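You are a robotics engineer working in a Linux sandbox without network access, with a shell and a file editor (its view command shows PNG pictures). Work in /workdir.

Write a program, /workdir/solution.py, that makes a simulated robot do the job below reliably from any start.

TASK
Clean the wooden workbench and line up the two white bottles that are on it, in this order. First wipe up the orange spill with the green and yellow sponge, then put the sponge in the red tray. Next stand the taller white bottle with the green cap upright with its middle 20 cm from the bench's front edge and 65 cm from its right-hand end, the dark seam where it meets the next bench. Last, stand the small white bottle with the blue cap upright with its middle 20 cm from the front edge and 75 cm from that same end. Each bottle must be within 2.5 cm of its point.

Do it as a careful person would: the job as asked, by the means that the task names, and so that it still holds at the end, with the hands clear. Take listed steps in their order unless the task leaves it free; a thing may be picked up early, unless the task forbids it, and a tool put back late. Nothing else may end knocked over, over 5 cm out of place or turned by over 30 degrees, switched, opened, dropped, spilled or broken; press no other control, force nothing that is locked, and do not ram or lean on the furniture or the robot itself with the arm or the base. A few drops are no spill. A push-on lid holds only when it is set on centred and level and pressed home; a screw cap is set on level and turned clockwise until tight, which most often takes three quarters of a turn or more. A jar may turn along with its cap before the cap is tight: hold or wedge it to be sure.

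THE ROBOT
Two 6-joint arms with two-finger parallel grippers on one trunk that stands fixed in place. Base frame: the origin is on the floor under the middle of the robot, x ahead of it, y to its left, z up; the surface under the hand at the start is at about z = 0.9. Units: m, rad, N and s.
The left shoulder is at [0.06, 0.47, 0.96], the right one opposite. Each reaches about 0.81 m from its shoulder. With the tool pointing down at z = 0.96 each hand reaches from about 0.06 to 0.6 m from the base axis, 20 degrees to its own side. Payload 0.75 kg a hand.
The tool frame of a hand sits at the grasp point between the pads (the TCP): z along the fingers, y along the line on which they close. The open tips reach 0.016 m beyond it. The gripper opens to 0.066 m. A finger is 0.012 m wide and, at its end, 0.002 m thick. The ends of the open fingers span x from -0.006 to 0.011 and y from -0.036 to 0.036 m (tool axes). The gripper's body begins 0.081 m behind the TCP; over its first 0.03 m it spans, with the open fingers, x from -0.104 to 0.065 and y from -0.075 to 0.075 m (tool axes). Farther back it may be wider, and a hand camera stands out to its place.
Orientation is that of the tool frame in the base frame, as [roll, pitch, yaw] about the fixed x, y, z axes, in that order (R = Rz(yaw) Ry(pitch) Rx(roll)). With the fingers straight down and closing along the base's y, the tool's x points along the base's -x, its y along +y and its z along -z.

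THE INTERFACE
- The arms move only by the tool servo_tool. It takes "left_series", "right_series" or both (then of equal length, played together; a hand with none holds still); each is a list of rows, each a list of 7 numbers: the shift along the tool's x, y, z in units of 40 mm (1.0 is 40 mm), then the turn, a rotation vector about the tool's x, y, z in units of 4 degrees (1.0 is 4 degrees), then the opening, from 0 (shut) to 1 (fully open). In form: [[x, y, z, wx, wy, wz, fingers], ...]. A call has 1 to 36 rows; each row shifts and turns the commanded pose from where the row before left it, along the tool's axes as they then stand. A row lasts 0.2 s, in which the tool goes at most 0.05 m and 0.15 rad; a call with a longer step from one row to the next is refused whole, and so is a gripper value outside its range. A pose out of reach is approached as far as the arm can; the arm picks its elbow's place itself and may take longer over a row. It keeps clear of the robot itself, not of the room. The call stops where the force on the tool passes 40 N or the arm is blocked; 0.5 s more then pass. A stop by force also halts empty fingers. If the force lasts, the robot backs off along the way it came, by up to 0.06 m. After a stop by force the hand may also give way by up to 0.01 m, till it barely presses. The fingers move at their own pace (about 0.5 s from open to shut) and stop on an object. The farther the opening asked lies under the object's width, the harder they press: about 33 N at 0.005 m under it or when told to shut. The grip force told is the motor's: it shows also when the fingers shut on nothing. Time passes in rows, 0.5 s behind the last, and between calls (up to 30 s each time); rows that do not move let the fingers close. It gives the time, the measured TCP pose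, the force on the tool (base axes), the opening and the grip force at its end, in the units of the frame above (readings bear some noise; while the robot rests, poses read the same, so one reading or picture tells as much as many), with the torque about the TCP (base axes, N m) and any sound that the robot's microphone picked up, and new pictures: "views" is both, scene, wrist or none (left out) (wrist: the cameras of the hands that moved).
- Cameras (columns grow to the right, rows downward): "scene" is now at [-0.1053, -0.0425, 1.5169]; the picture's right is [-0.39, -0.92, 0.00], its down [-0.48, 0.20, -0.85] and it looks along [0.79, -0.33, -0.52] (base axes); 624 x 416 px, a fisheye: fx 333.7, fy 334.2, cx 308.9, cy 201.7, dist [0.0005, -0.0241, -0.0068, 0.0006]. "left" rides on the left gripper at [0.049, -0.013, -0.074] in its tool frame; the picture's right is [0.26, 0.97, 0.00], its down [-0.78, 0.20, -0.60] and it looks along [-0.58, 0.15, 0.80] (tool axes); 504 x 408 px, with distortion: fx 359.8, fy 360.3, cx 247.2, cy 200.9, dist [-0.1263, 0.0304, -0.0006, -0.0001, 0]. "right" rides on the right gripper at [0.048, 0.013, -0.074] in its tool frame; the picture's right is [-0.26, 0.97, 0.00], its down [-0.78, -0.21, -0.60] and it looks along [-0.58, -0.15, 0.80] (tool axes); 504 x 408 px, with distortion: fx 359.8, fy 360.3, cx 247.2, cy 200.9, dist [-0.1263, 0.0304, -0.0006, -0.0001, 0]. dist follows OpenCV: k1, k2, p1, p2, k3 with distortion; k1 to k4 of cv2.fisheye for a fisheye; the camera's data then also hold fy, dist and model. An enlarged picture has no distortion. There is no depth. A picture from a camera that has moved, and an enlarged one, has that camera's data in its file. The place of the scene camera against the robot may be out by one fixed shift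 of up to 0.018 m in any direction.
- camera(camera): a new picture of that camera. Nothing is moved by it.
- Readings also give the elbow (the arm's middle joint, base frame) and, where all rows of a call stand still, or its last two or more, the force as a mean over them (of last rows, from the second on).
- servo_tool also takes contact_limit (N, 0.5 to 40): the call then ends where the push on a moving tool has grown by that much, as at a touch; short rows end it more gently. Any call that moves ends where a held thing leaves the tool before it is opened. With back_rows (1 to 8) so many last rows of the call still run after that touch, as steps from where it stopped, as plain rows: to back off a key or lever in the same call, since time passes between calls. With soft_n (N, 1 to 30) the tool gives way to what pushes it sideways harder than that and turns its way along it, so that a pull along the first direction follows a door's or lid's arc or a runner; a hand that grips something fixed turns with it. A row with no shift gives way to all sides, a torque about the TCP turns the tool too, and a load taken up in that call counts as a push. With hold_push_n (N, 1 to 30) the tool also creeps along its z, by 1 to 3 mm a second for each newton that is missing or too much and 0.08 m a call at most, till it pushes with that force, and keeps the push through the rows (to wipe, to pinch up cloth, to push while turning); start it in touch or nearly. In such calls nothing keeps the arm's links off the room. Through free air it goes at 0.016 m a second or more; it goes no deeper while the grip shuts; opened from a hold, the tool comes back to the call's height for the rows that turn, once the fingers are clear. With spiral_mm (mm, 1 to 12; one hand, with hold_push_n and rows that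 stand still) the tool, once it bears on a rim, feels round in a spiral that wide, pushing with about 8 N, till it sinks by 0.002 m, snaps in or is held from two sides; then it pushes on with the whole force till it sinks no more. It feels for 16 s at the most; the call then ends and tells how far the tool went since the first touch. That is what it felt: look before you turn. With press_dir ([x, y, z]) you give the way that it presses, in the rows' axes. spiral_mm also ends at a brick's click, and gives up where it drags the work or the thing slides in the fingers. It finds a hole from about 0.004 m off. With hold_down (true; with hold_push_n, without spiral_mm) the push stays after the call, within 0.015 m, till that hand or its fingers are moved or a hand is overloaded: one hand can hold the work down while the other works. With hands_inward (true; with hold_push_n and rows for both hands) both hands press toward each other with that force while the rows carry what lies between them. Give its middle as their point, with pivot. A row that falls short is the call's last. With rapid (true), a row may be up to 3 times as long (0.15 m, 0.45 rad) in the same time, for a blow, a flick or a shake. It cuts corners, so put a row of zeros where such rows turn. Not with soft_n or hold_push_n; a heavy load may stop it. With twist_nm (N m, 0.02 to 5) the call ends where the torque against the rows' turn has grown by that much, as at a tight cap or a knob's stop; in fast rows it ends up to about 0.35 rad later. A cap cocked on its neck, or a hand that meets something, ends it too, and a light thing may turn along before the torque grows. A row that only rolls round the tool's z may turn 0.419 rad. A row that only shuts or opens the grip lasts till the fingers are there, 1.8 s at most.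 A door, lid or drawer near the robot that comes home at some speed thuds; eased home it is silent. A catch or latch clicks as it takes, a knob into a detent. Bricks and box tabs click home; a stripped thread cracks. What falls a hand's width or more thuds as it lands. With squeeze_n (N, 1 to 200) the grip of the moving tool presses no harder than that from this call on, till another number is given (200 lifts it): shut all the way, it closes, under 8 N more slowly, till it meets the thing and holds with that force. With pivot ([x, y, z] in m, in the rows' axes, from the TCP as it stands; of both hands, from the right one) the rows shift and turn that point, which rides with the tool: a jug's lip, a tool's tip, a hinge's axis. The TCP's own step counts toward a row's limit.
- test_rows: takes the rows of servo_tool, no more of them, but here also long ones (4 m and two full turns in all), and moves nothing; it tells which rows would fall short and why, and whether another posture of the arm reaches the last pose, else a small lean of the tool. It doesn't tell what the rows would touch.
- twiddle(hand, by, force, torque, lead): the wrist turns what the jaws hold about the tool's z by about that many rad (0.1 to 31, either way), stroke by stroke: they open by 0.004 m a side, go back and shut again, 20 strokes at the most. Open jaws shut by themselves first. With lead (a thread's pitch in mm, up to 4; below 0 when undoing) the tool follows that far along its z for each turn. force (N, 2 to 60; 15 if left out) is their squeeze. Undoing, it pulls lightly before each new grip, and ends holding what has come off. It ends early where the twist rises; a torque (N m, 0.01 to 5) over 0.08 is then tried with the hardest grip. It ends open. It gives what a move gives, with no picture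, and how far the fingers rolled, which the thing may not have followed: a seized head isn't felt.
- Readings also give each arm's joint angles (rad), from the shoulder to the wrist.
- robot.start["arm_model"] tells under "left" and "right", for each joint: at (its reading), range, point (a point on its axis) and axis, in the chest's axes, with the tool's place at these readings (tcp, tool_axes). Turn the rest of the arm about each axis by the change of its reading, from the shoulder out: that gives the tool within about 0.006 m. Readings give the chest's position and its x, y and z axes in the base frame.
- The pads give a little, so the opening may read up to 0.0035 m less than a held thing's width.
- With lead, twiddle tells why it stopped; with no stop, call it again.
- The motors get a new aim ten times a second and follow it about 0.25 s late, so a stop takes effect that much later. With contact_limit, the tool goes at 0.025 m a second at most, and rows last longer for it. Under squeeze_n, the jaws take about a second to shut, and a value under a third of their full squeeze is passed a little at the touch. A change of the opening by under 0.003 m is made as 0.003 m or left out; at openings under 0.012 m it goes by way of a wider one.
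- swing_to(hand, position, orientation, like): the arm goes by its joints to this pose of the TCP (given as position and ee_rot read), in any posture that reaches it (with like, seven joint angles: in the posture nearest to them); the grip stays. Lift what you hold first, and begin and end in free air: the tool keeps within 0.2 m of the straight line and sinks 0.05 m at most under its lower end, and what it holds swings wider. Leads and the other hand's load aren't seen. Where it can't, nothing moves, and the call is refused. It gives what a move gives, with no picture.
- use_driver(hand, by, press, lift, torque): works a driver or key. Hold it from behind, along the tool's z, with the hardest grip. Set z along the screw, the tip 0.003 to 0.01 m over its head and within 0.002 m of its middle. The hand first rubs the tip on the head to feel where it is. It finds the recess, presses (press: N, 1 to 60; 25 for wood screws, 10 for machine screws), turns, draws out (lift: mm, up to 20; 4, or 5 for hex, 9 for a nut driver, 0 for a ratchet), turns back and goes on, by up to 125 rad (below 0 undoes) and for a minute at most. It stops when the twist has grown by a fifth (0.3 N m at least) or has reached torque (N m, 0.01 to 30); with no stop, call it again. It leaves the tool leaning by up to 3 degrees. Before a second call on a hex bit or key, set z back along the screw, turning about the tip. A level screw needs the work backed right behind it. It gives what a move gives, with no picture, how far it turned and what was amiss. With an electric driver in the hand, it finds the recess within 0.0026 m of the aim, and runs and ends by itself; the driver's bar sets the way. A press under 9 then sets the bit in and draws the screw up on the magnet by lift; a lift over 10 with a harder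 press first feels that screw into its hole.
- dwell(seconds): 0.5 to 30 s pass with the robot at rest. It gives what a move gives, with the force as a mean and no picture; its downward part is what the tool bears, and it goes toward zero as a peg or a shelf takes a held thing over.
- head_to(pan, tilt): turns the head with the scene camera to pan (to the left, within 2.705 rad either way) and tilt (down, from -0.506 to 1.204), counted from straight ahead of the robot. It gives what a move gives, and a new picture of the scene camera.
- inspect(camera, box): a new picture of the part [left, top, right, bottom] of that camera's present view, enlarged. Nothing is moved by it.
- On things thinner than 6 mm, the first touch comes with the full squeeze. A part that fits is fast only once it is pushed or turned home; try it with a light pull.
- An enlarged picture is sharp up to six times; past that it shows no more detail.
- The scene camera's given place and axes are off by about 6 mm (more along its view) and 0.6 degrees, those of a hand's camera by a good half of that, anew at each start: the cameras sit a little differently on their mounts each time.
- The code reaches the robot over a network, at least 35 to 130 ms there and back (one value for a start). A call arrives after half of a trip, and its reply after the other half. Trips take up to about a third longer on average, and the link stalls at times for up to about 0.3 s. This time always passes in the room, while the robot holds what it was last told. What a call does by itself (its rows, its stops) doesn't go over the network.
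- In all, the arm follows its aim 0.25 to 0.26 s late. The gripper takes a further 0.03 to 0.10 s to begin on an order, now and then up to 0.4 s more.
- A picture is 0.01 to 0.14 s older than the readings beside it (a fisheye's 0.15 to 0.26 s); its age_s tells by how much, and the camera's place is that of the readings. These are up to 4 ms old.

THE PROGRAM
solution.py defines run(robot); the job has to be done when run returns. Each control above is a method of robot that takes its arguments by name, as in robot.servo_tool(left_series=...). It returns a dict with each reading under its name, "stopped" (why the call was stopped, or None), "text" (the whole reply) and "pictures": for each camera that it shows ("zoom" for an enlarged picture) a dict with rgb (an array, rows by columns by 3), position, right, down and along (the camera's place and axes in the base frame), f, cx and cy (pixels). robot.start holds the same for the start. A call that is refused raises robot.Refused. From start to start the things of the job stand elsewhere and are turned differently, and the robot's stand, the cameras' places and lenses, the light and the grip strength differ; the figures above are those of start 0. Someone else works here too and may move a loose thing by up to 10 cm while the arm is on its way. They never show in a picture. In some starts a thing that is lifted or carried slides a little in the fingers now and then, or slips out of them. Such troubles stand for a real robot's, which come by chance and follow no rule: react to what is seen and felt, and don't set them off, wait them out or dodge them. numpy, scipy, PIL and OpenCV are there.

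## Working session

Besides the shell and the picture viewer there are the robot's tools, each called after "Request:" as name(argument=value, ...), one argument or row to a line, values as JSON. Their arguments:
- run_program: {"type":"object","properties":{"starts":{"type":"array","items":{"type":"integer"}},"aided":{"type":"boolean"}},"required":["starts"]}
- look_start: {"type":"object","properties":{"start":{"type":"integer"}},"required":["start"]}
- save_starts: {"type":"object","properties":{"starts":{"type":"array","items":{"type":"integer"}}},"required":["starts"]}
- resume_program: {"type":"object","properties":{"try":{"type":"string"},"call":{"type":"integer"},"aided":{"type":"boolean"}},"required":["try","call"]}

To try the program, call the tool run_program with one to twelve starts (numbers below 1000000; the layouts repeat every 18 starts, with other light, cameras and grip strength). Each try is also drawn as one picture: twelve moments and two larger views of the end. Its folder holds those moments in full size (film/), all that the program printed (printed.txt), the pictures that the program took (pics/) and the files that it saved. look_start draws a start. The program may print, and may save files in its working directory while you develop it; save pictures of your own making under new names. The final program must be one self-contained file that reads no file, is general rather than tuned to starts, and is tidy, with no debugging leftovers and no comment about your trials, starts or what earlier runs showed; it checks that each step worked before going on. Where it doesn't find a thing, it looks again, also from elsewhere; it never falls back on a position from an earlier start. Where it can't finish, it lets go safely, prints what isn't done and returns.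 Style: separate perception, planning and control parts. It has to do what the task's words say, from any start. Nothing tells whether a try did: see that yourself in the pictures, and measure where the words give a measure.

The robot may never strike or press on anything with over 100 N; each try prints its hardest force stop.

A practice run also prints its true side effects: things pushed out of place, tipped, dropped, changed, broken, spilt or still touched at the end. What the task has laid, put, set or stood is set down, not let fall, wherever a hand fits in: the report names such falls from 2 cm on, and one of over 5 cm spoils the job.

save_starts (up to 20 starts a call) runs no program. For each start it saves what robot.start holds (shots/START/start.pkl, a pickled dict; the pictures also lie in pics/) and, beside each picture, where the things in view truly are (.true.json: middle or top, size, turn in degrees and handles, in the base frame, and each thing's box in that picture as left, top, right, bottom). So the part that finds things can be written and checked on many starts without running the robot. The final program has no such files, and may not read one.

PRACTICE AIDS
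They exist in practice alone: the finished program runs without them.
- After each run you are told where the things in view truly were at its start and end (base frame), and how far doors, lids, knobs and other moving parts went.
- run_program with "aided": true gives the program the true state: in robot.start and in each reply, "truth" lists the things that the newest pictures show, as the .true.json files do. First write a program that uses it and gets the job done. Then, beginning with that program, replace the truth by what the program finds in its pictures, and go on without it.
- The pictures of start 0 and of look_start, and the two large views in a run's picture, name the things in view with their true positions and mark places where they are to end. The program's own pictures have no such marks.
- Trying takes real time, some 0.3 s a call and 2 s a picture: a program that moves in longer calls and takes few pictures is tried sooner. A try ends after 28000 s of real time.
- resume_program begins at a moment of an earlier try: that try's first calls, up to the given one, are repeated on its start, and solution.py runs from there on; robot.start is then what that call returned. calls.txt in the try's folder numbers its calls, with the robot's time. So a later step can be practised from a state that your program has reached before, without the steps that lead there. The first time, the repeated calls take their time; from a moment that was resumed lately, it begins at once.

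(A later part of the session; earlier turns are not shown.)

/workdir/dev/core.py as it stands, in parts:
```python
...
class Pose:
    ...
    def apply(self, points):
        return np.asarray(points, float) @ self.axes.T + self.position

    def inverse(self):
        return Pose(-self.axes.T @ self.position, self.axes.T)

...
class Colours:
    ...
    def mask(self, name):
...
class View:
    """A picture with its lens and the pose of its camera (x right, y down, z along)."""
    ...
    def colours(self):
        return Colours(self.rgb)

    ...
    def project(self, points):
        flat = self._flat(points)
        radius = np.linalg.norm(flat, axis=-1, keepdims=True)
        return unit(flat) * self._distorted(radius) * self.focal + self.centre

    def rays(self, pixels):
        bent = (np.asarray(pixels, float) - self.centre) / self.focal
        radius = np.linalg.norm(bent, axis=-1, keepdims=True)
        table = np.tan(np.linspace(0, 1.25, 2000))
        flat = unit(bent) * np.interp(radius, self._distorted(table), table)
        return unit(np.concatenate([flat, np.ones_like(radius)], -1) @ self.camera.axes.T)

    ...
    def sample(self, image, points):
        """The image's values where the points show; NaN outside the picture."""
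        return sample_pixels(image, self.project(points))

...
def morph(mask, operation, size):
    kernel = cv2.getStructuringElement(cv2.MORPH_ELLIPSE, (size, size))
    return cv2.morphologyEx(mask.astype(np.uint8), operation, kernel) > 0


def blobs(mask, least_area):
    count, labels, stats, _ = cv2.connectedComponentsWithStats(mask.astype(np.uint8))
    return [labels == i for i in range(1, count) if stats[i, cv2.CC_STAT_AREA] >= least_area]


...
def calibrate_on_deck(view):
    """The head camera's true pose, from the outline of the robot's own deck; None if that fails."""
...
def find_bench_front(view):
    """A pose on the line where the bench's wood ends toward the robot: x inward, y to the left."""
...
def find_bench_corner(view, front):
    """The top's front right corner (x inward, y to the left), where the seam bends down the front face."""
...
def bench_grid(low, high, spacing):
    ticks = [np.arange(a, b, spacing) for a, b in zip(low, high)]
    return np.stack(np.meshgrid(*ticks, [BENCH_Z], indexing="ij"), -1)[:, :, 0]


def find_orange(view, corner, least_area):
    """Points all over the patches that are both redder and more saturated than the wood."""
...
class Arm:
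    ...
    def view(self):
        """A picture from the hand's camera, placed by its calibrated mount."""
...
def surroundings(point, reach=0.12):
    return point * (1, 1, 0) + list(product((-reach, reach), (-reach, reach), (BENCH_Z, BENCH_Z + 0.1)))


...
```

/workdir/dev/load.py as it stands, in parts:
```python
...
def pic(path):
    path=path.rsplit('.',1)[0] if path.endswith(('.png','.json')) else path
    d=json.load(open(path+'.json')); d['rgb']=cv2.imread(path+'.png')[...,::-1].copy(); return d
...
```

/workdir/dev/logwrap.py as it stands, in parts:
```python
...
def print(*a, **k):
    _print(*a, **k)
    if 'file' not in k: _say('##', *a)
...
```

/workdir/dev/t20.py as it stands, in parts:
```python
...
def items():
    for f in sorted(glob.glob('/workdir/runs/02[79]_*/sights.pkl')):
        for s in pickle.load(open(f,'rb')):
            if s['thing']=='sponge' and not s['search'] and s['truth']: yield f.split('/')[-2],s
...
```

View /tmp/c.png

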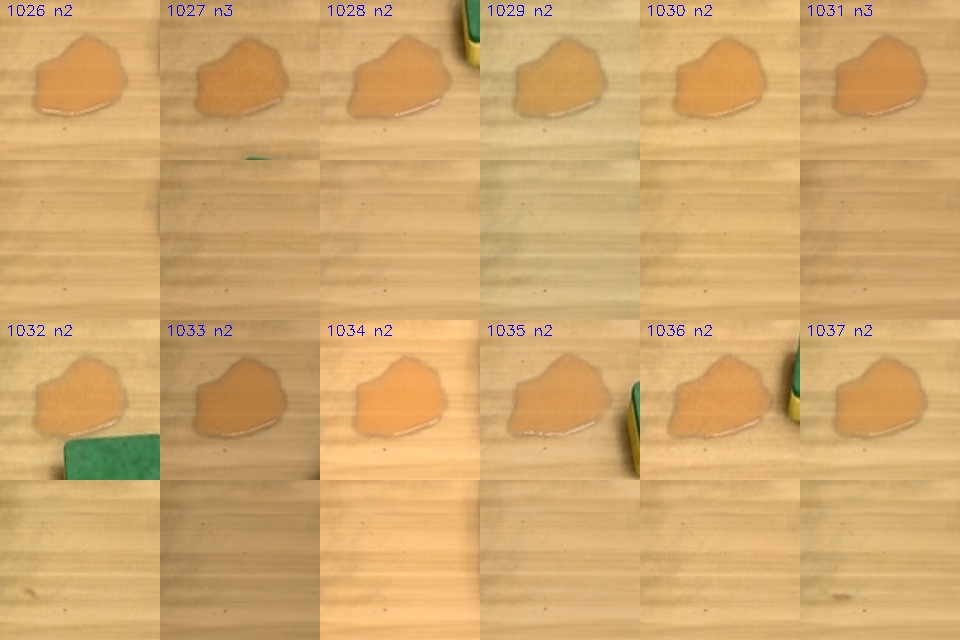

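View /tmp/a.png

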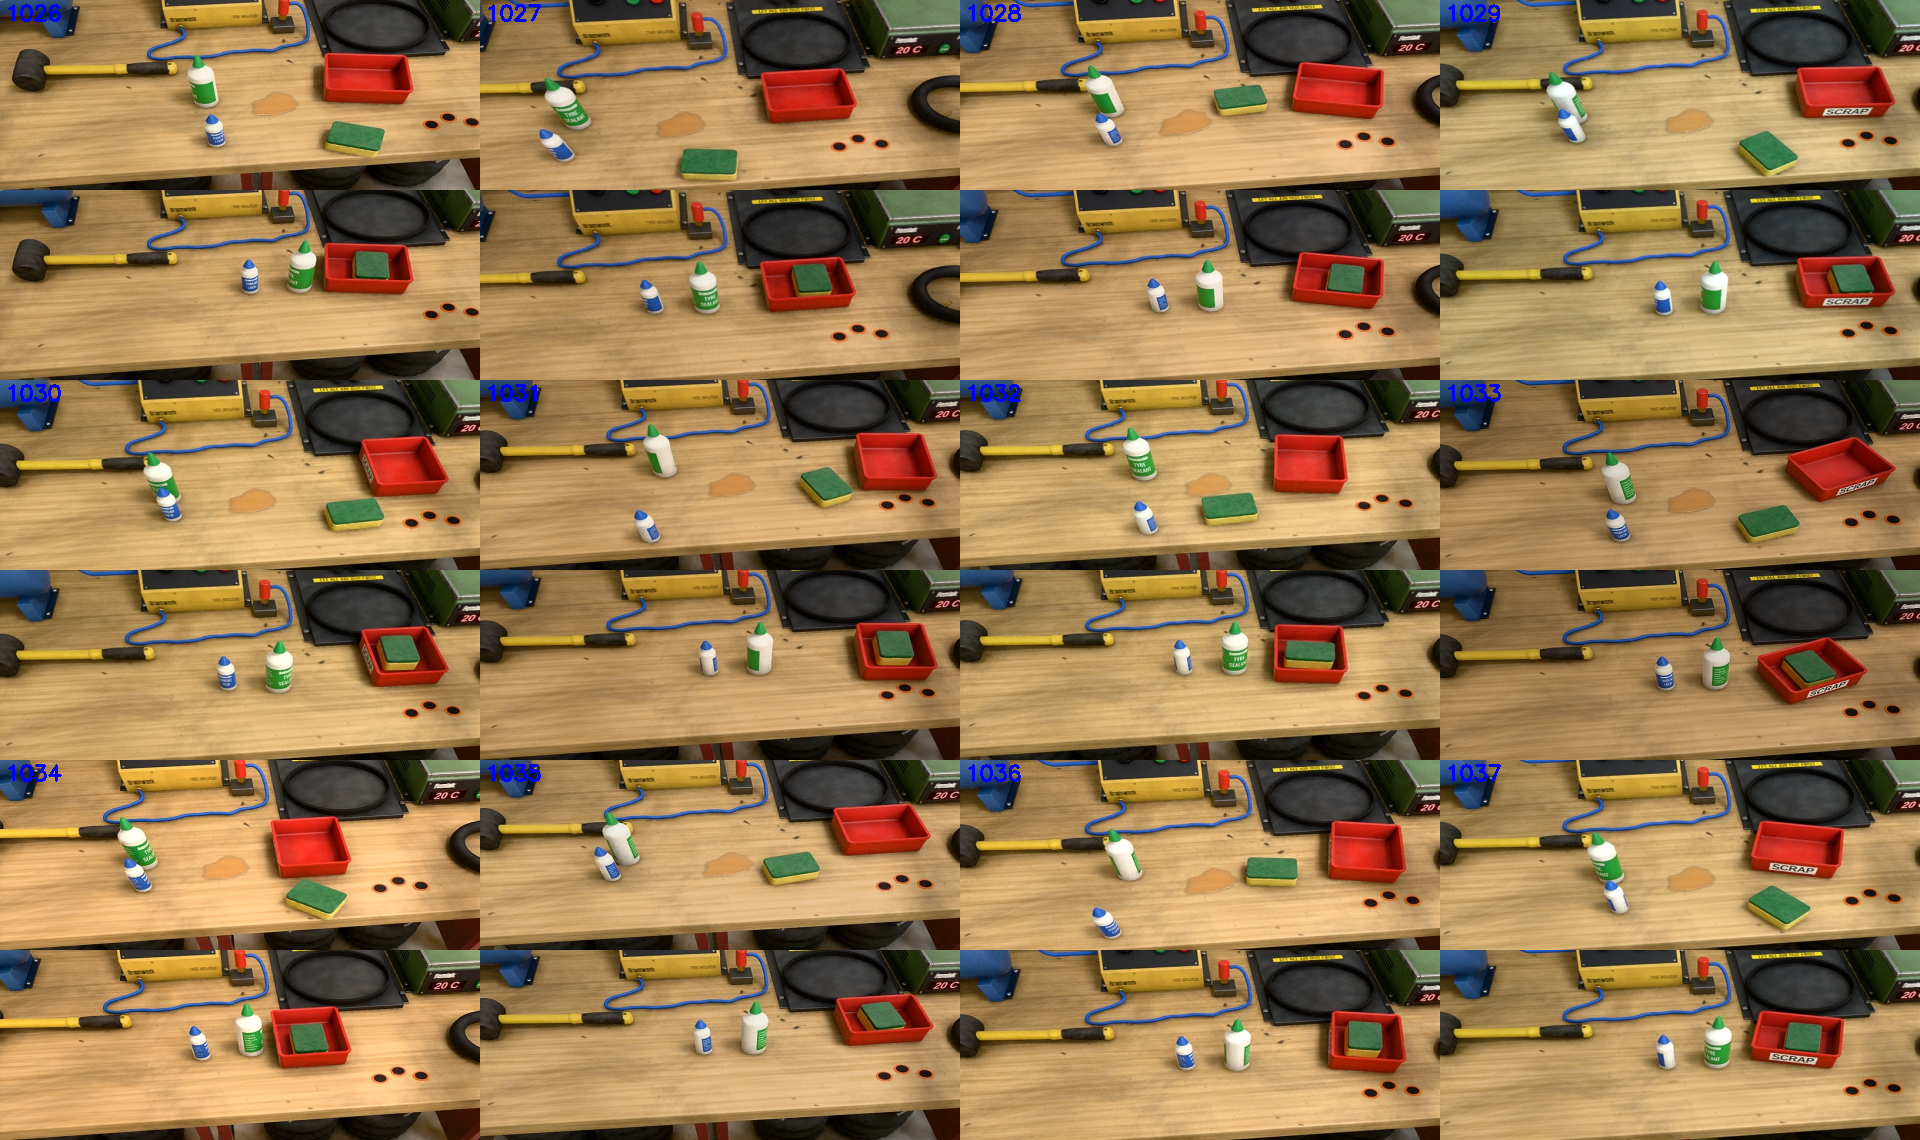

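View /workdir/runs/042_start1033/film.png

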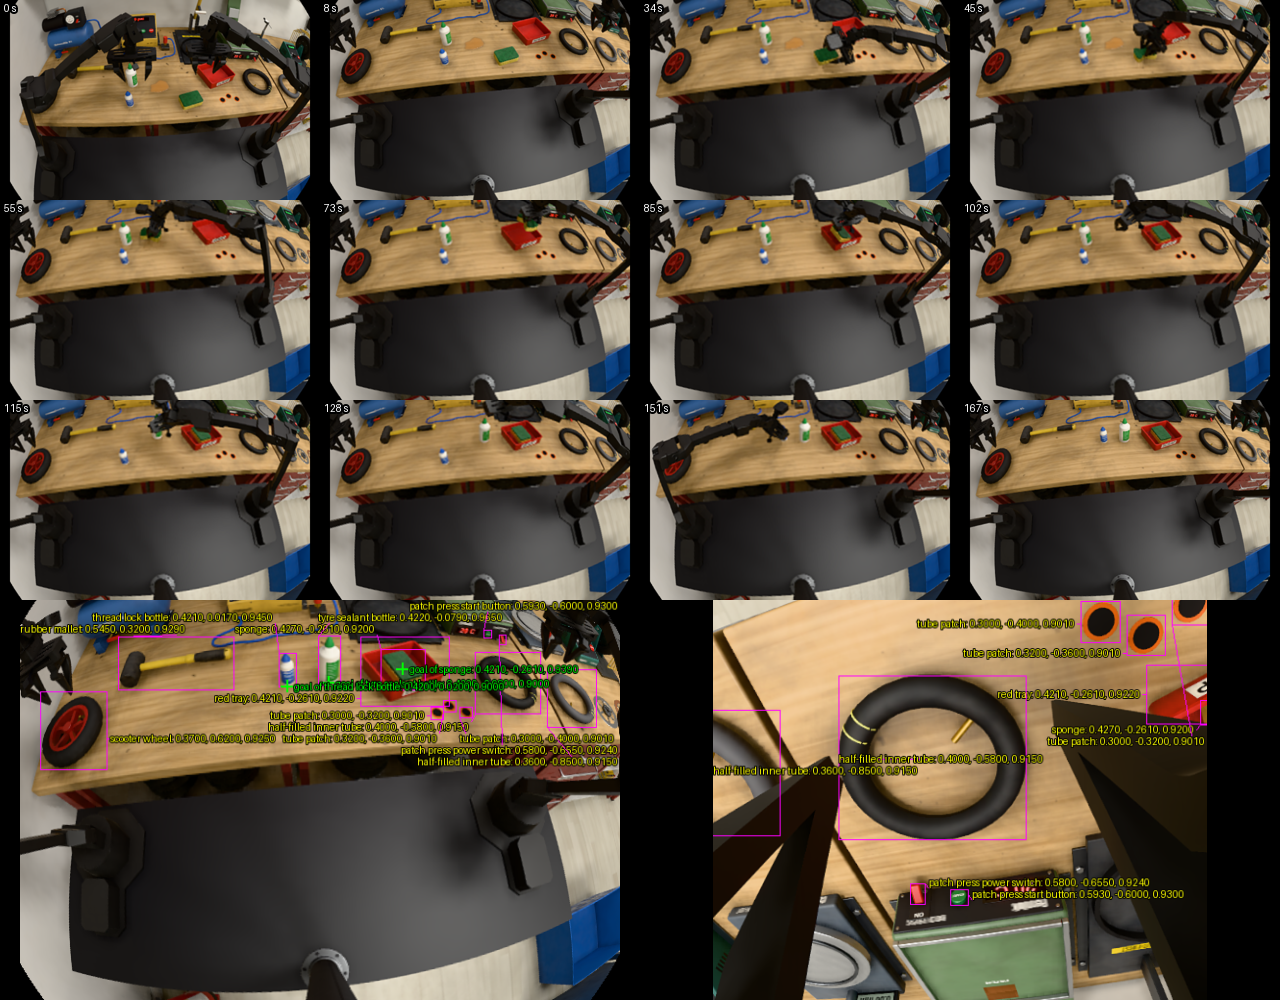

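```bash
cd /workdir && cat dev/t28.py; cat dev/logwrap.py; cat dev/ev.py; cat dev/load.py; cat runs/042_start1037/calls.txt | sed -n 1,85p | tr '\n' ';'
```

```text
from load import *
# the spill's place before wiping and in the last close look at it before a bottle is moved
D=sorted(sum((glob.glob(f'/workdir/runs/{a}_*') for a in sys.argv[1:]),[])); tiles=[]
for d in D:
    w=View(pic(sorted(glob.glob(d+'/pics/*_scene.png'))[1])); cam=calibrate_on_deck(w)
    Z=sorted(glob.glob(d+'/pics/*_zoom.png')); V=[View(pic(z),cam) for z in Z]
    corner=find_bench_corner(V[0],find_bench_front(w)); spill=find_orange(V[1],corner,5e-4)[0]; c=spill.mean(0)
    px=w.project(surroundings(c)); mid=(px.min(0).clip(0)+px.max(0))/2
    off=[np.linalg.norm(w.project(cam.position+v.rays(v.size/2))-mid) for v in V]
    close=[v for v,o in zip(V[2:],off[2:]) if o<min(off[2:])+0.5]
    g=bench_grid(c[:2]-0.08,c[:2]+0.08,0.001)[::-1,::-1]
    t=np.vstack([np.nan_to_num(v.sample(v.rgb,g))[:160,:160] for v in (V[1],close[-1])]).astype(np.uint8)[...,::-1].copy()
    cv2.putText(t,d.split('start')[-1]+f' n{len(close)}',(5,15),0,0.5,(255,0,0),1); tiles.append(t)
while len(tiles)%6: tiles.append(tiles[0]*0)
cv2.imwrite('/tmp/c.png',np.vstack([np.hstack(tiles[i:i+6]) for i in range(0,len(tiles),6)]))


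# ---- development log ----
import time as _time, pickle as _pickle
_run = run
_log = open('log.txt', 'w')
_NAMES = {'tall bottle': 'tyre sealant bottle', 'small bottle': 'thread lock bottle', 'sponge': 'sponge', 'red tray': 'red tray'}
def _say(*a):
    _print(*a, file=_log); _log.flush()
def _mm(v): return np.round(np.asarray(v) * 1000, 1).tolist()
def _deg(v): return np.round(np.degrees(v), 1).tolist()
class _Proxy:
    def __init__(s, r): s.r = r; s.start = r.start; s.Refused = r.Refused; s.n = 0; s.truth = {}
    def __getattr__(s, name):
        def call(**k):
            import sys
            out = getattr(s.r, name)(**k); s.n += 1
            f = sys._getframe(1); chain = []
            while f and len(chain) < 9:
                if not f.f_code.co_name.startswith(('_', '<')): chain.append(f.f_code.co_name)
                if f.f_code.co_name in ('do', 'run'): break
                f = f.f_back
            line = f"{s.n} {name[:3]} {'<'.join([c for c in chain if c != 'follow'][:2])}"
            old = dict(s.truth)
            for t in out.get('truth', []): s.truth[t['name']] = t
            if name == 'servo_tool':
                side = 'left' if 'left_series' in k else 'right'
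                line += f" {side[0]}{len(k[side + '_series'])} t{out['time_s']:.0f} p{np.round(out[side + '_position'], 3).tolist()} F{out[side + '_force']} g{out[side + '_finger_gap']:.3f}/{out[side + '_grip_force']}"
                if out['stopped']: line += ' STOP ' + str(out['stopped'])
                if 'sound' in out: line += ' SOUND ' + str(out['sound'])
            for n, tn in _NAMES.items():
                t = s.truth.get(tn)
                if t and tn in old and (t['centre'] != old[tn]['centre'] or t.get('tilt') != old[tn].get('tilt') or t.get('top_z') != old[tn].get('top_z')):
                    line += f" | {n[:5]} {t['centre']} {t.get('tilt', t.get('top_z'))}"
            _say(line)
            return out
        return call
_sight = Arm.sight
def _sight_logged(self, thing, expected):
    seen = _sight(self, thing, expected)
    if seen is None: _say('    sight', thing.name, 'NONE')
    else:
        a = self.pose.axes
        _say('    sight', thing.name, 'tool-axes shift', _mm((seen.position - expected.position) @ a), 'turn', _deg(expected.rotation_to(seen) @ a), 'in-tool', _mm(self.pose.inverse().apply(seen.position)), 'corr', _mm(self.correction.position), _deg(IDENTITY.rotation_to(self.correction)))
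    return seen
Arm.sight = _sight_logged
_sights = []
_sfh = sight_from_hand
def sight_from_hand(view, thing, expected, hand, gap, search=True):
    t = lambda p: (p.position, p.axes)
    _sights.append(dict(n=_proxy[0].n, pic=dict(rgb=view.rgb, position=view.camera.position, right=view.camera.axes[:, 0], down=view.camera.axes[:, 1], along=view.camera.axes[:, 2], f=view.focal[0], fy=view.focal[1], cx=view.centre[0], cy=view.centre[1], model=view.lens, dist=view.distortion), thing=thing.name, expected=t(expected), hand=t(hand), gap=gap, search=search, truth=_proxy[0].truth.get(_NAMES[thing.name])))
    return _sfh(view, thing, expected, hand, gap, search)
_shb = sight_held_bottle
def sight_held_bottle(view, bottle, expected, hidden):
    t = lambda p: (p.position, p.axes)
    tr = _proxy[0].truth.get(_NAMES[bottle.name])
    _sights.append(dict(n=_proxy[0].n, pic=dict(rgb=view.rgb, position=view.camera.position, right=view.camera.axes[:, 0], down=view.camera.axes[:, 1], along=view.camera.axes[:, 2], f=view.focal[0], fy=view.focal[1], cx=view.centre[0], cy=view.centre[1], model=view.lens, dist=view.distortion), thing='held ' + bottle.name, expected=t(expected), hidden=hidden, truth=tr, search=True))
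    seen = _shb(view, bottle, expected, hidden); mid = bottle.height / 2 * UP
    _say('    held', bottle.name, 'NONE' if seen is None else f'shift {_mm(seen.apply(mid) - expected.apply(mid))} lean {_deg(seen.axes[:2, 2])} err {tr and _mm(seen.apply(mid) - tr["centre"])} true tilt {tr and tr["tilt"]}')
    return seen
_proxy = []
_print = print
def print(*a, **k):
    _print(*a, **k)
    if 'file' not in k: _say('##', *a)
_survey = Lookout.survey
def _survey_logged(self):
    _survey(self)
    c = self.scene.corner
    _say('    survey', {k.name[:5]: (np.round(p.position[:2], 3).tolist(), int(np.degrees(p.lean))) for k, p in self.scene.places.items()}, 'corner', np.round(c.position[:2], 4).tolist())
Lookout.survey = _survey_logged
MOST_ROUNDS = min(MOST_ROUNDS, 14)
def run(robot):
    _proxy.append(_Proxy(robot))
    try: _run(_proxy[0])
    finally:
        _log.close(); _pickle.dump(_sights, open('sights.pkl', 'wb'))
import sys,re,glob,ast,numpy as np
# lists noteworthy events of the logs of a run
for d in sorted(sum((glob.glob(f'/workdir/runs/{a}*') for a in sys.argv[1:]),[]),key=lambda d:(d.split('/')[-1][:3],int(d.split('start')[-1]))):
    print('==',d.split('/')[-1]); last={}; released=False
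    for line in open(d+'/log.txt'):
        line=line.rstrip().replace(', ',',')
        if line.startswith(('##','    held')): print('  ',line); continue
        if 'sight' in line and line.startswith('  '):
            if 'NONE' in line: print('  ',line.strip())
            else:
                sh=np.array(ast.literal_eval(re.search(r'shift (\[.*?\])',line).group(1))); tu=np.array(ast.literal_eval(re.search(r'turn (\[.*?\])',line).group(1)))
                first='corr [0.0,0.0,0.0]' in line
                if np.linalg.norm(sh)>(20 if first else 6) or np.linalg.norm(tu)>(9 if first else 5): print('  ',line.strip()[:110])
            continue
        parts=line.split(' | '); head=parts[0]; notes=[]
        if 'STOP' in head and 'held thing' not in head: notes.append(head[head.index('STOP'):][:90])
        if 'SOUND' in head: notes.append(head[head.index('SOUND'):])
        m=re.search(r'F(\[.*?\])',head)
        if m and np.linalg.norm(ast.literal_eval(m.group(1)))>37: notes.append('F'+m.group(1))
        g=re.search(r'g([\d.]+)/([\d.]+)',head); holding=g and float(g.group(2))>2
        for p in parts[1:]:
            name=p[:5]; c=np.array(ast.literal_eval(re.search(r'(\[.*?\])',p).group(1))); x=float(p.split()[-1]) if p.split()[-1]!='None' else 0
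            mv=np.linalg.norm(c-last[name]) if name in last else np.nan; last[name]=c
            if name=='red t' and not mv<0.003: notes.append(p)
            if name in('tall ','small') and (x>4 or (not holding and not mv<0.004)): notes.append(p)
            if name=='spong' and (x-c[2]>0.0235 or (not holding and not mv<0.006 and 'straddle' not in head)): notes.append(p)
        if notes: print('  ',' '.join(head.split()[:4]),'|',' | '.join(notes))
import glob,sys,pickle,json,time
sys.path.insert(0,'/workdir/dev')
src=''.join(open(f).read() for f in sorted(glob.glob('/workdir/src/*.py')))
open('/workdir/dev/core.py','w').write(src)
from core import *
import core
np.set_printoptions(precision=4,suppress=True,linewidth=170)
def draw(v,im,solid,col=(0,0,255),s=1):
    for p in v.project(v.outline(solid)[0]):
        if np.abs(p).max()<3000: cv2.circle(im,(int((p[0]+.5)*s),int((p[1]+.5)*s)),0,col,-1)
def truthd(T): return {t['name']:t for t in T}
def pic(path):
    path=path.rsplit('.',1)[0] if path.endswith(('.png','.json')) else path
    d=json.load(open(path+'.json')); d['rgb']=cv2.imread(path+'.png')[...,::-1].copy(); return d
NAMES={'tall bottle':'tyre sealant bottle','small bottle':'thread lock bottle','sponge':'sponge','red tray':'red tray'}
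1 3.0 s servo_tool;2 6.1 s servo_tool;3 7.5 s head_to;4 7.8 s inspect;5 7.9 s inspect;6 8.0 s inspect;7 8.3 s inspect;8 8.8 s inspect;9 10.4 s inspect;10 10.6 s inspect;11 17.1 s servo_tool;12 18.7 s servo_tool;13 20.2 s servo_tool;14 21.0 s servo_tool;15 21.0 s inspect;16 21.1 s camera;17 22.5 s servo_tool;18 22.5 s camera;19 24.1 s servo_tool;20 25.4 s servo_tool;21 26.8 s servo_tool;22 27.7 s servo_tool;23 28.9 s servo_tool;24 30.1 s servo_tool;25 31.2 s servo_tool;26 32.6 s servo_tool;27 33.8 s servo_tool;28 34.9 s servo_tool;29 35.0 s camera;30 37.0 s servo_tool;31 37.9 s servo_tool;32 39.7 s servo_tool;33 41.3 s servo_tool;34 42.6 s servo_tool;35 43.8 s servo_tool;36 43.9 s inspect;37 45.2 s servo_tool;38 48.9 s servo_tool;39 52.7 s servo_tool;40 55.3 s servo_tool;41 56.2 s servo_tool;42 57.2 s servo_tool;43 57.9 s servo_tool;44 59.9 s servo_tool;45 61.2 s servo_tool;46 62.8 s servo_tool;47 64.1 s servo_tool;48 65.7 s servo_tool;49 66.7 s servo_tool;50 66.7 s inspect;51 66.8 s inspect;52 68.6 s servo_tool;53 69.8 s servo_tool;54 71.8 s servo_tool;55 72.7 s servo_tool;56 74.1 s servo_tool;57 75.5 s servo_tool;58 77.0 s servo_tool;59 78.4 s servo_tool;60 79.7 s servo_tool;61 79.8 s camera;62 81.7 s servo_tool;63 82.8 s servo_tool;64 86.0 s servo_tool;65 86.0 s inspect;66 86.2 s inspect;67 86.5 s inspect;68 87.0 s inspect;69 88.5 s inspect;70 88.7 s inspect;71 90.4 s servo_tool;72 91.9 s servo_tool;73 93.3 s servo_tool;74 94.0 s servo_tool;75 94.1 s inspect;76 94.2 s camera;77 95.4 s servo_tool;78 95.4 s camera;79 97.2 s servo_tool;80 98.8 s servo_tool;81 99.8 s servo_tool;82 100.8 s servo_tool;83 102.2 s servo_tool;84 103.5 s servo_tool;85 104.8 s servo_tool;
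```

```bash
cd /workdir/dev && cat > t29.py <<'EOF'
from load import *
# caches the spill's place, before and after, for all whole runs given
import os
out={}
for d in sorted(sum((glob.glob(f'/workdir/runs/{a}_*') for a in sys.argv[1:]),[])):
    try:
        w=View(pic(sorted(glob.glob(d+'/pics/*_scene.png'))[1])); cam=calibrate_on_deck(w)
        Z=sorted(glob.glob(d+'/pics/*_zoom.png')); V=[View(pic(z),cam) for z in Z]
        corner=find_bench_corner(V[0],find_bench_front(w)); spill=find_orange(V[1],corner,5e-4)[0]; c=spill.mean(0)
    except Exception as e:
        print(d,e); continue
    px=w.project(surroundings(c)); mid=(px.min(0).clip(0)+px.max(0))/2
    off=[np.linalg.norm(w.project(cam.position+v.rays(v.size/2))-mid) for v in V]
    close=[z for z,o in zip(Z[2:],off[2:]) if o<min(off[2:])+0.5]
    out[d.split('/')[-1]]=dict(cam=(cam.position,cam.axes),corner=(corner.position,corner.axes),spill=spill,before=Z[1],close=close)
pickle.dump(out,open('/tmp/spills.pkl','wb')); print(len(out))
EOF
python3 t29.py 035 037 038 042
cat > t30.py <<'EOF'
from load import *
S=pickle.load(open('/tmp/spills.pkl','rb')); tiles=[]
for k,s in S.items():
    cam=Pose(*s['cam']); c=s['spill'].mean(0)
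    g=bench_grid(c[:2]-0.06,c[:2]+0.06,0.00075)[::-1,::-1][:160,:160]
    for i,z in enumerate(s['close'][:-1]):
        v=View(pic(z),cam); t=np.nan_to_num(v.sample(v.rgb,g)).astype(np.float32)
        t=(t/np.median(t.reshape(-1,3),0)-1)*400+np.array([170,150,120])
        t=t.clip(0,255).astype(np.uint8)[...,::-1].copy()
        cv2.putText(t,k.split('start')[-1]+f' p{i+1}',(5,15),0,0.5,(255,0,0),1); tiles.append(t)
while len(tiles)%9: tiles.append(tiles[0]*0)
cv2.imwrite('/tmp/c.png',np.vstack([np.hstack(tiles[i:i+9]) for i in range(0,len(tiles),9)]))
EOF
python3 t30.py
```

```text
40
```

View /tmp/c.png

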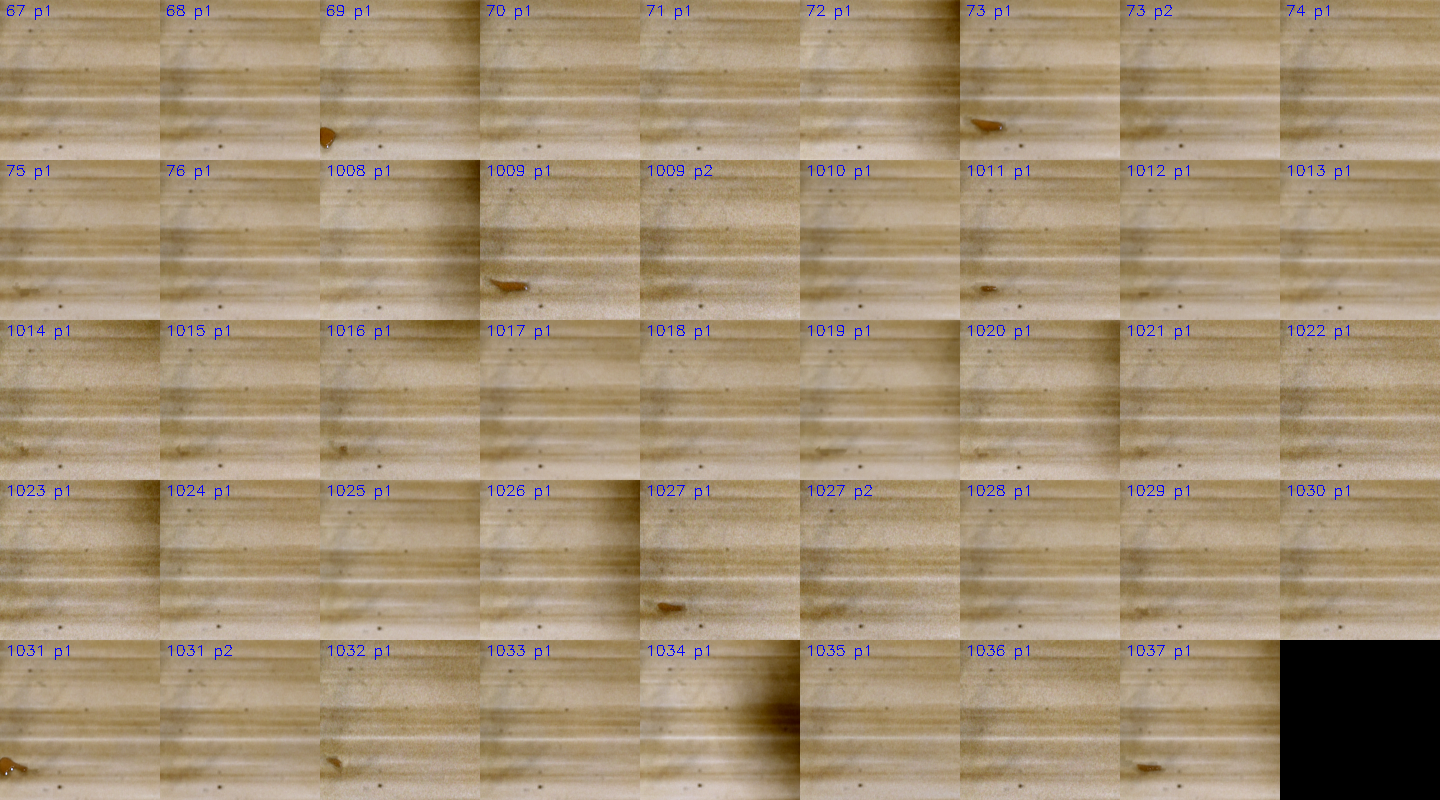

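```bash
cd /workdir/dev && cat > t31.py <<'EOF'
from load import *
S=pickle.load(open('/tmp/spills.pkl','rb')); tiles=[]
for k,s in S.items():
    if k.split('start')[-1] not in sys.argv[1:]: continue
    cam=Pose(*s['cam']); c=s['spill'].mean(0); corner=Pose(*s['corner'])
    print(k,'spill area cm2',len(s['spill'])*0.04,'centre',c,'rel',corner.inverse().apply(c),'ext',s['spill'].min(0)-c,s['spill'].max(0)-c,[z[-12:] for z in s['close']])
    g=bench_grid(c[:2]-0.09,c[:2]+0.09,0.0006)[::-1,::-1][:300,:300]; col=[]
    for z in [s['before'],s['close'][0],s['close'][-1]]:
        v=View(pic(z),cam); t=np.nan_to_num(v.sample(v.rgb,g)).astype(np.uint8)[...,::-1].copy()
        if z!=s['before']: print('   ',v.size,[len(p) for p in find_orange(v,corner,4e-6)])
        cv2.putText(t,k.split('start')[-1]+' '+z[-12:],(5,15),0,0.5,(255,0,0),1); col.append(t)
    tiles.append(np.vstack(col))
cv2.imwrite('/tmp/c.png',np.hstack(tiles))
EOF
python3 t31.py 69 1011 1031 1032 1037; grep -E "rub|find_residue|##" ../runs/035_start69/log.txt | cut -c1-200
```

```text
035_start69 spill area cm2 47.04 centre [ 0.4    -0.0294  0.9   ] rel [ 0.1818  0.7004 -0.    ] ext [-0.0339 -0.0426  0.    ] [0.0401 0.0434 0.    ] ['062_zoom.png', '085_zoom.png']
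    [624 624] [356, 25, 3, 2, 2, 1, 1]
    [624 624] [62, 25, 1, 1]
037_start1011 spill area cm2 46.72 centre [ 0.4035 -0.0296  0.9   ] rel [ 0.1832  0.7019 -0.    ] ext [-0.034  -0.0424  0.    ] [0.04   0.0436 0.    ] ['063_zoom.png', '086_zoom.png']
    [624 624] [1]
    [624 624] [1]
042_start1031 spill area cm2 45.96 centre [ 0.456  -0.0318  0.9   ] rel [ 0.1838  0.7028 -0.    ] ext [-0.0323 -0.0422  0.    ] [0.0397 0.0438 0.    ] ['062_zoom.png', '088_zoom.png', '111_zoom.png']
    [624 624] [18, 1]
    [624 624] []
042_start1032 spill area cm2 44.76 centre [ 0.4552 -0.03    0.9   ] rel [ 0.183   0.7035 -0.    ] ext [-0.0333 -0.042   0.    ] [0.0387 0.042  0.    ] ['064_zoom.png', '086_zoom.png']
    [624 624] [3, 1, 1, 1]
    [624 624] [7]
042_start1037 spill area cm2 45.84 centre [ 0.4058 -0.0317  0.9   ] rel [ 0.1837  0.7021 -0.    ] ext [-0.0324 -0.0423  0.    ] [0.0396 0.0437 0.    ] ['061_zoom.png', '084_zoom.png']
    [624 624] [21, 9, 4, 3, 1, 1]
    [624 624] [2, 1]
32 ser move<rub_over r4 t43 p[0.279, -0.183, 0.948] F[-4.9, -11.4, -3.6] g0.031/9.1 | spong [0.28, -0.189, 0.932] 0.951
33 ser move<rub_over r5 t44 p[0.241, -0.113, 0.946] F[-3.1, -13.9, -4.0] g0.031/9.6 | spong [0.244, -0.121, 0.929] 0.948
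34 ser move<rub_over r4 t46 p[0.259, -0.076, 0.945] F[-6.0, -12.7, -0.4] g0.031/9.8 | spong [0.261, -0.084, 0.928] 0.947
35 ser move<rub_over r5 t48 p[0.338, -0.068, 0.945] F[-8.7, -12.9, -1.3] g0.031/9.3 | spong [0.338, -0.075, 0.928] 0.947
36 ser move<rub_over r4 t49 p[0.415, -0.061, 0.943] F[-14.8, -13.1, -2.5] g0.031/9.1 | spong [0.414, -0.068, 0.925] 0.944
37 ser move<rub_over r1 t50 p[0.415, -0.061, 0.945] F[3.7, 4.6, -3.6] g0.031/9.6 | spong [0.414, -0.068, 0.927] 0.947
39 ser rub_over<wipe r3 t51 p[0.416, -0.06, 0.933] F[3.9, 3.9, 8.2] g0.031/10.2 | spong [0.415, -0.067, 0.917] 0.935
40 ser rub<rub_over r16 t55 p[0.442, -0.029, 0.924] F[-17.5, -15.7, 8.0] g0.031/12.0 | spong [0.439, -0.038, 0.915] 0.933
41 ser rub<rub_over r16 t59 p[0.419, -0.017, 0.924] F[-15.0, -8.5, 4.9] g0.031/11.2 | spong [0.416, -0.025, 0.916] 0.933
42 ser rub<rub_over r9 t61 p[0.423, -0.044, 0.923] F[-7.1, -20.6, 9.7] g0.032/12.2 | spong [0.422, -0.054, 0.915] 0.934
43 ser rise<rub_over r2 t62 p[0.412, -0.038, 0.929] F[-1.8, -4.5, -5.9] g0.031/10.7 | spong [0.412, -0.047, 0.917] 0.934
44 ser rise<rub_over r2 t63 p[0.409, -0.038, 0.935] F[-0.2, -1.9, -9.9] g0.031/10.1 | spong [0.409, -0.045, 0.919] 0.937
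45 ser rise<rub_over r1 t64 p[0.41, -0.036, 0.943] F[1.9, 0.7, -9.7] g0.031/10.0 | spong [0.409, -0.044, 0.926] 0.945
52 ins zoom<find_residue | spong [0.455, -0.239, 0.979] 0.998
71 ins zoom<find_residue
## The job is done.
```

View /tmp/c.png

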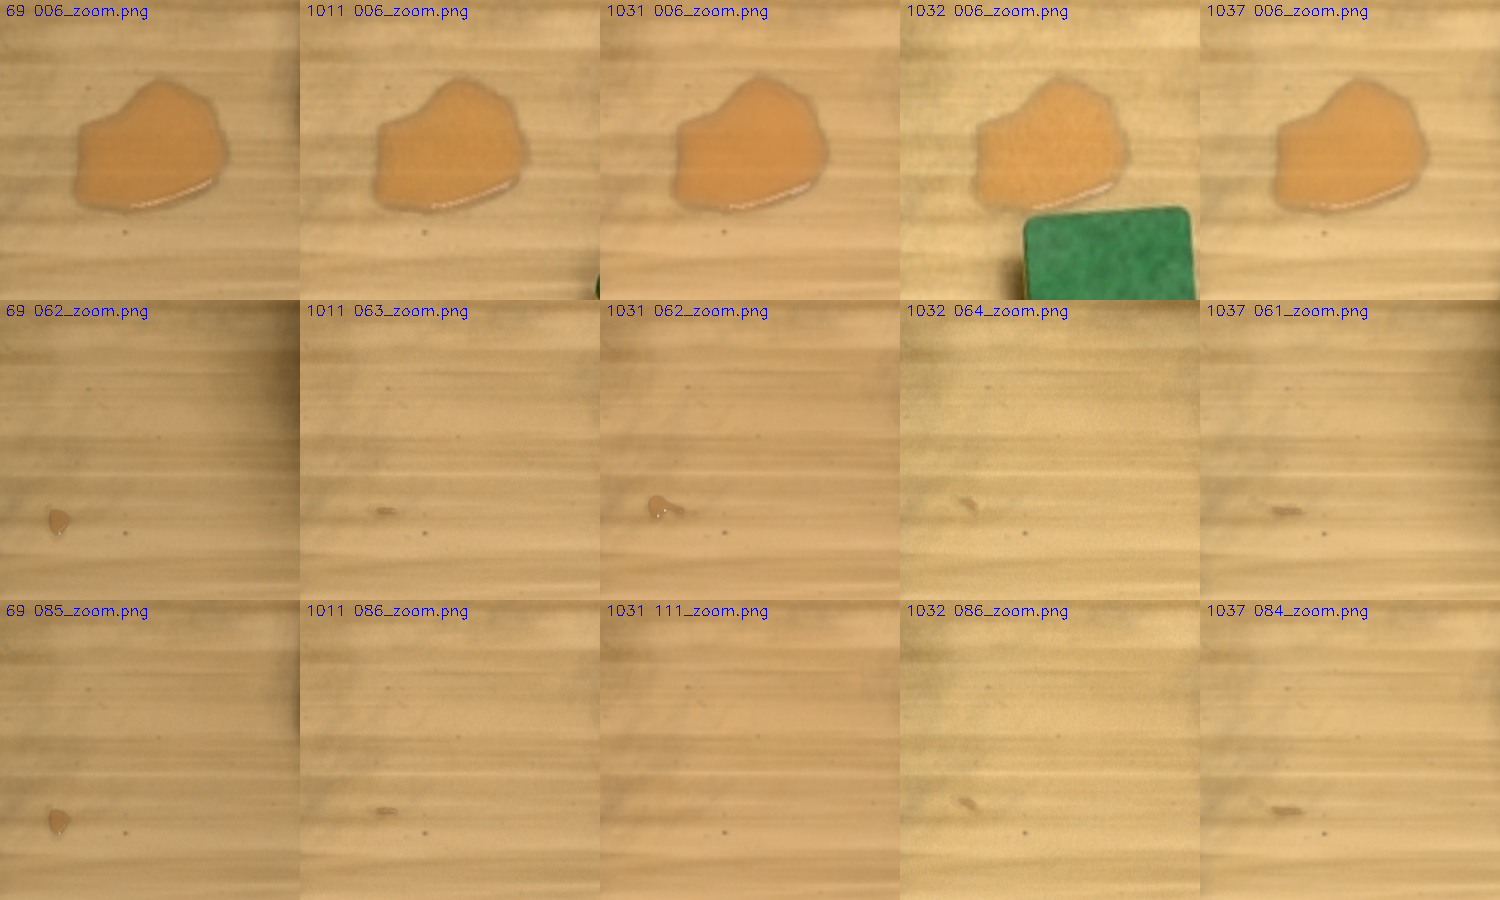

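```bash
cd /workdir/dev && cat > t32.py <<'EOF'
from load import *
S=pickle.load(open('/tmp/spills.pkl','rb')); tiles=[]
def find_drops(view, spill, thr=0.06, dbg=None):
    spacing=0.001
    grid=bench_grid(spill.min(axis=0)[:2]-0.05, spill.max(axis=0)[:2]+0.05, spacing)
    green=np.nan_to_num(view.sample(cv2.GaussianBlur(view.rgb[...,1],(0,0),1.5),grid))
    usual=cv2.medianBlur(green.astype(np.uint8),21)
    bare=view.sample(morph(morph(view.colours.mask("wood"),cv2.MORPH_CLOSE,9),cv2.MORPH_ERODE,15),grid)>0.5
    near=cKDTree(spill).query(grid)[0]<0.035
    r=1-green/np.maximum(usual,1)
    if dbg is not None: dbg.append((r*bare*near)[::-1,::-1])
    return [grid[b] for b in blobs(morph((r>thr)&bare&near,cv2.MORPH_OPEN,3),5)]
for k,s in S.items():
    cam=Pose(*s['cam']); c=s['spill'].mean(0)
    for i,z in enumerate(s['close']):
        v=View(pic(z),cam); dbg=[]; t0=time.time()
        res=[sorted([(len(p),tuple(np.round((p.mean(0)-c)[:2]*1000).astype(int).tolist())) for p in find_drops(v,s['spill'],thr,dbg)],reverse=True)[:2] for thr in (0.05,0.07)]
        if i<len(s['close'])-1:
            print(k[4:],i,res)
            t=cv2.resize((dbg[0]*1500).clip(0,255).astype(np.uint8),(160,160)); cv2.putText(t,k.split('start')[-1]+f' p{i+1}',(5,15),0,0.5,255,1); tiles.append(t)
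while len(tiles)%9: tiles.append(tiles[0]*0)
cv2.imwrite('/tmp/c.png',np.vstack([np.hstack(tiles[i:i+9]) for i in range(0,len(tiles),9)]))
EOF
python3 t32.py
```

```text
start67 0 [[(69, (-42, 45)), (52, (-43, 63))], [(23, (-42, 41)), (10, (-43, 64))]]
start68 0 [[(71, (-42, 45)), (68, (-42, 64))], [(24, (-42, 64)), (5, (-41, 43))]]
start69 0 [[(213, (-43, 53)), (13, (3, 74))], [(166, (-43, 55)), (5, (-51, 14))]]
start70 0 [[(60, (-42, 47)), (52, (-42, 64))], [(8, (-43, 66)), (5, (-42, 45))]]
start71 0 [[(116, (-42, 56)), (13, (-22, 73))], [(17, (-42, 61)), (5, (-51, 16))]]
start72 0 [[(63, (-42, 63)), (31, (-41, 42))], [(14, (-42, 59)), (5, (-51, 15))]]
start73 0 [[(192, (-36, 38)), (54, (-42, 64))], [(158, (-36, 37)), (8, (-42, 64))]]
start73 1 [[(208, (-41, 48)), (15, (-20, 64))], [(32, (-42, 62)), (8, (-39, 31))]]
start74 0 [[(174, (-41, 49)), (23, (-20, 64))], [(14, (-42, 64)), (5, (-50, 14))]]
start75 0 [[(115, (-41, 40)), (52, (-42, 63))], [(66, (-40, 38)), (8, (-42, 63))]]
start76 0 [[(161, (-42, 50)), (37, (-21, 65))], [(15, (-42, 63)), (11, (-42, 43))]]
start1008 0 [[(58, (-42, 46)), (50, (-43, 64))], [(5, (-51, 15))]]
start1009 0 [[(212, (-36, 36)), (58, (-42, 65))], [(162, (-36, 36)), (11, (-43, 67))]]
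start1009 1 [[(82, (-40, 37)), (63, (-42, 64))], [(22, (-42, 64)), (11, (-41, 41))]]
start1010 0 [[(108, (-42, 42)), (62, (-42, 64))], [(18, (-42, 65)), (11, (-42, 50))]]
start1011 0 [[(130, (-39, 38)), (80, (-42, 62))], [(90, (-39, 38)), (30, (-42, 63))]]
start1012 0 [[(104, (-42, 42)), (66, (-42, 64))], [(34, (-41, 42)), (17, (-43, 65))]]
start1013 0 [[(70, (-42, 45)), (63, (-42, 64))], [(20, (-43, 65)), (5, (-42, 44))]]
start1014 0 [[(79, (-40, 38)), (52, (-42, 65))], [(31, (-40, 41)), (11, (-42, 64))]]
start1015 0 [[(114, (-41, 41)), (63, (-42, 63))], [(34, (-41, 43)), (17, (-42, 65))]]
start1016 0 [[(61, (-39, 43)), (53, (-42, 65))], [(39, (-38, 42)), (5, (-50, 15))]]
start1017 0 [[(96, (-41, 41)), (61, (-42, 64))], [(17, (-42, 65)), (8, (-50, 14))]]
start1018 0 [[(59, (-42, 45)), (55, (-43, 63))], [(8, (-43, 64)), (5, (-50, 14))]]
start1019 0 [[(148, (-41, 39)), (65, (-43, 64))], [(64, (-40, 38)), (11, (-43, 65))]]
start1020 0 [[(81, (-42, 45)), (50, (-43, 65))], [(35, (-42, 43)), (16, (-43, 65))]]
start1021 0 [[(162, (-41, 50)), (22, (-20, 67))], [(38, (-40, 44)), (9, (-41, 65))]]
start1022 0 [[(69, (-41, 46)), (64, (-42, 64))], [(13, (-41, 64)), (11, (-41, 51))]]
start1023 0 [[(138, (-43, 53)), (24, (-41, 31))], [(14, (-43, 64)), (12, (-42, 43))]]
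start1024 0 [[(55, (-42, 47)), (53, (-42, 64))], [(14, (-42, 66)), (5, (-50, 15))]]
start1025 0 [[(62, (-42, 46)), (52, (-43, 64))], [(11, (-43, 64)), (5, (-51, 15))]]
start1026 0 [[(64, (-41, 46)), (46, (-42, 64))], [(10, (-41, 44)), (5, (-49, 15))]]
start1027 0 [[(167, (-38, 36)), (55, (-42, 64))], [(129, (-37, 36)), (14, (-42, 64))]]
start1027 1 [[(75, (-41, 43)), (58, (-42, 63))], [(18, (-42, 64)), (14, (-41, 42))]]
start1028 0 [[(67, (-41, 45)), (58, (-42, 64))], [(5, (-50, 14))]]
start1029 0 [[(121, (-41, 42)), (59, (-42, 65))], [(36, (-41, 43)), (15, (-43, 65))]]
start1030 0 [[(66, (-43, 64)), (59, (-42, 46))], [(16, (-43, 64)), (5, (-42, 43))]]
start1031 0 [[(243, (-36, 49)), (14, (-42, 67))], [(106, (-34, 56)), (77, (-38, 41))]]
start1031 1 [[(181, (-41, 49)), (23, (-19, 64))], [(22, (-42, 63)), (8, (-41, 51))]]
start1032 0 [[(57, (-33, 48)), (50, (-42, 64))], [(42, (-32, 48)), (11, (-41, 64))]]
start1033 0 [[(72, (-42, 45)), (59, (-43, 64))], [(14, (-43, 64)), (8, (-43, 50))]]
start1034 0 [[(67, (-41, 45)), (50, (-42, 64))], [(8, (-41, 43)), (5, (-50, 15))]]
start1035 0 [[(72, (-41, 43)), (49, (-41, 64))], [(13, (-41, 64)), (5, (-50, 15))]]
start1036 0 [[(115, (-42, 54)), (25, (-20, 65))], [(19, (-42, 65)), (8, (-50, 14))]]
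start1037 0 [[(148, (-38, 37)), (53, (-42, 66))], [(124, (-37, 38)), (15, (-42, 67))]]
```

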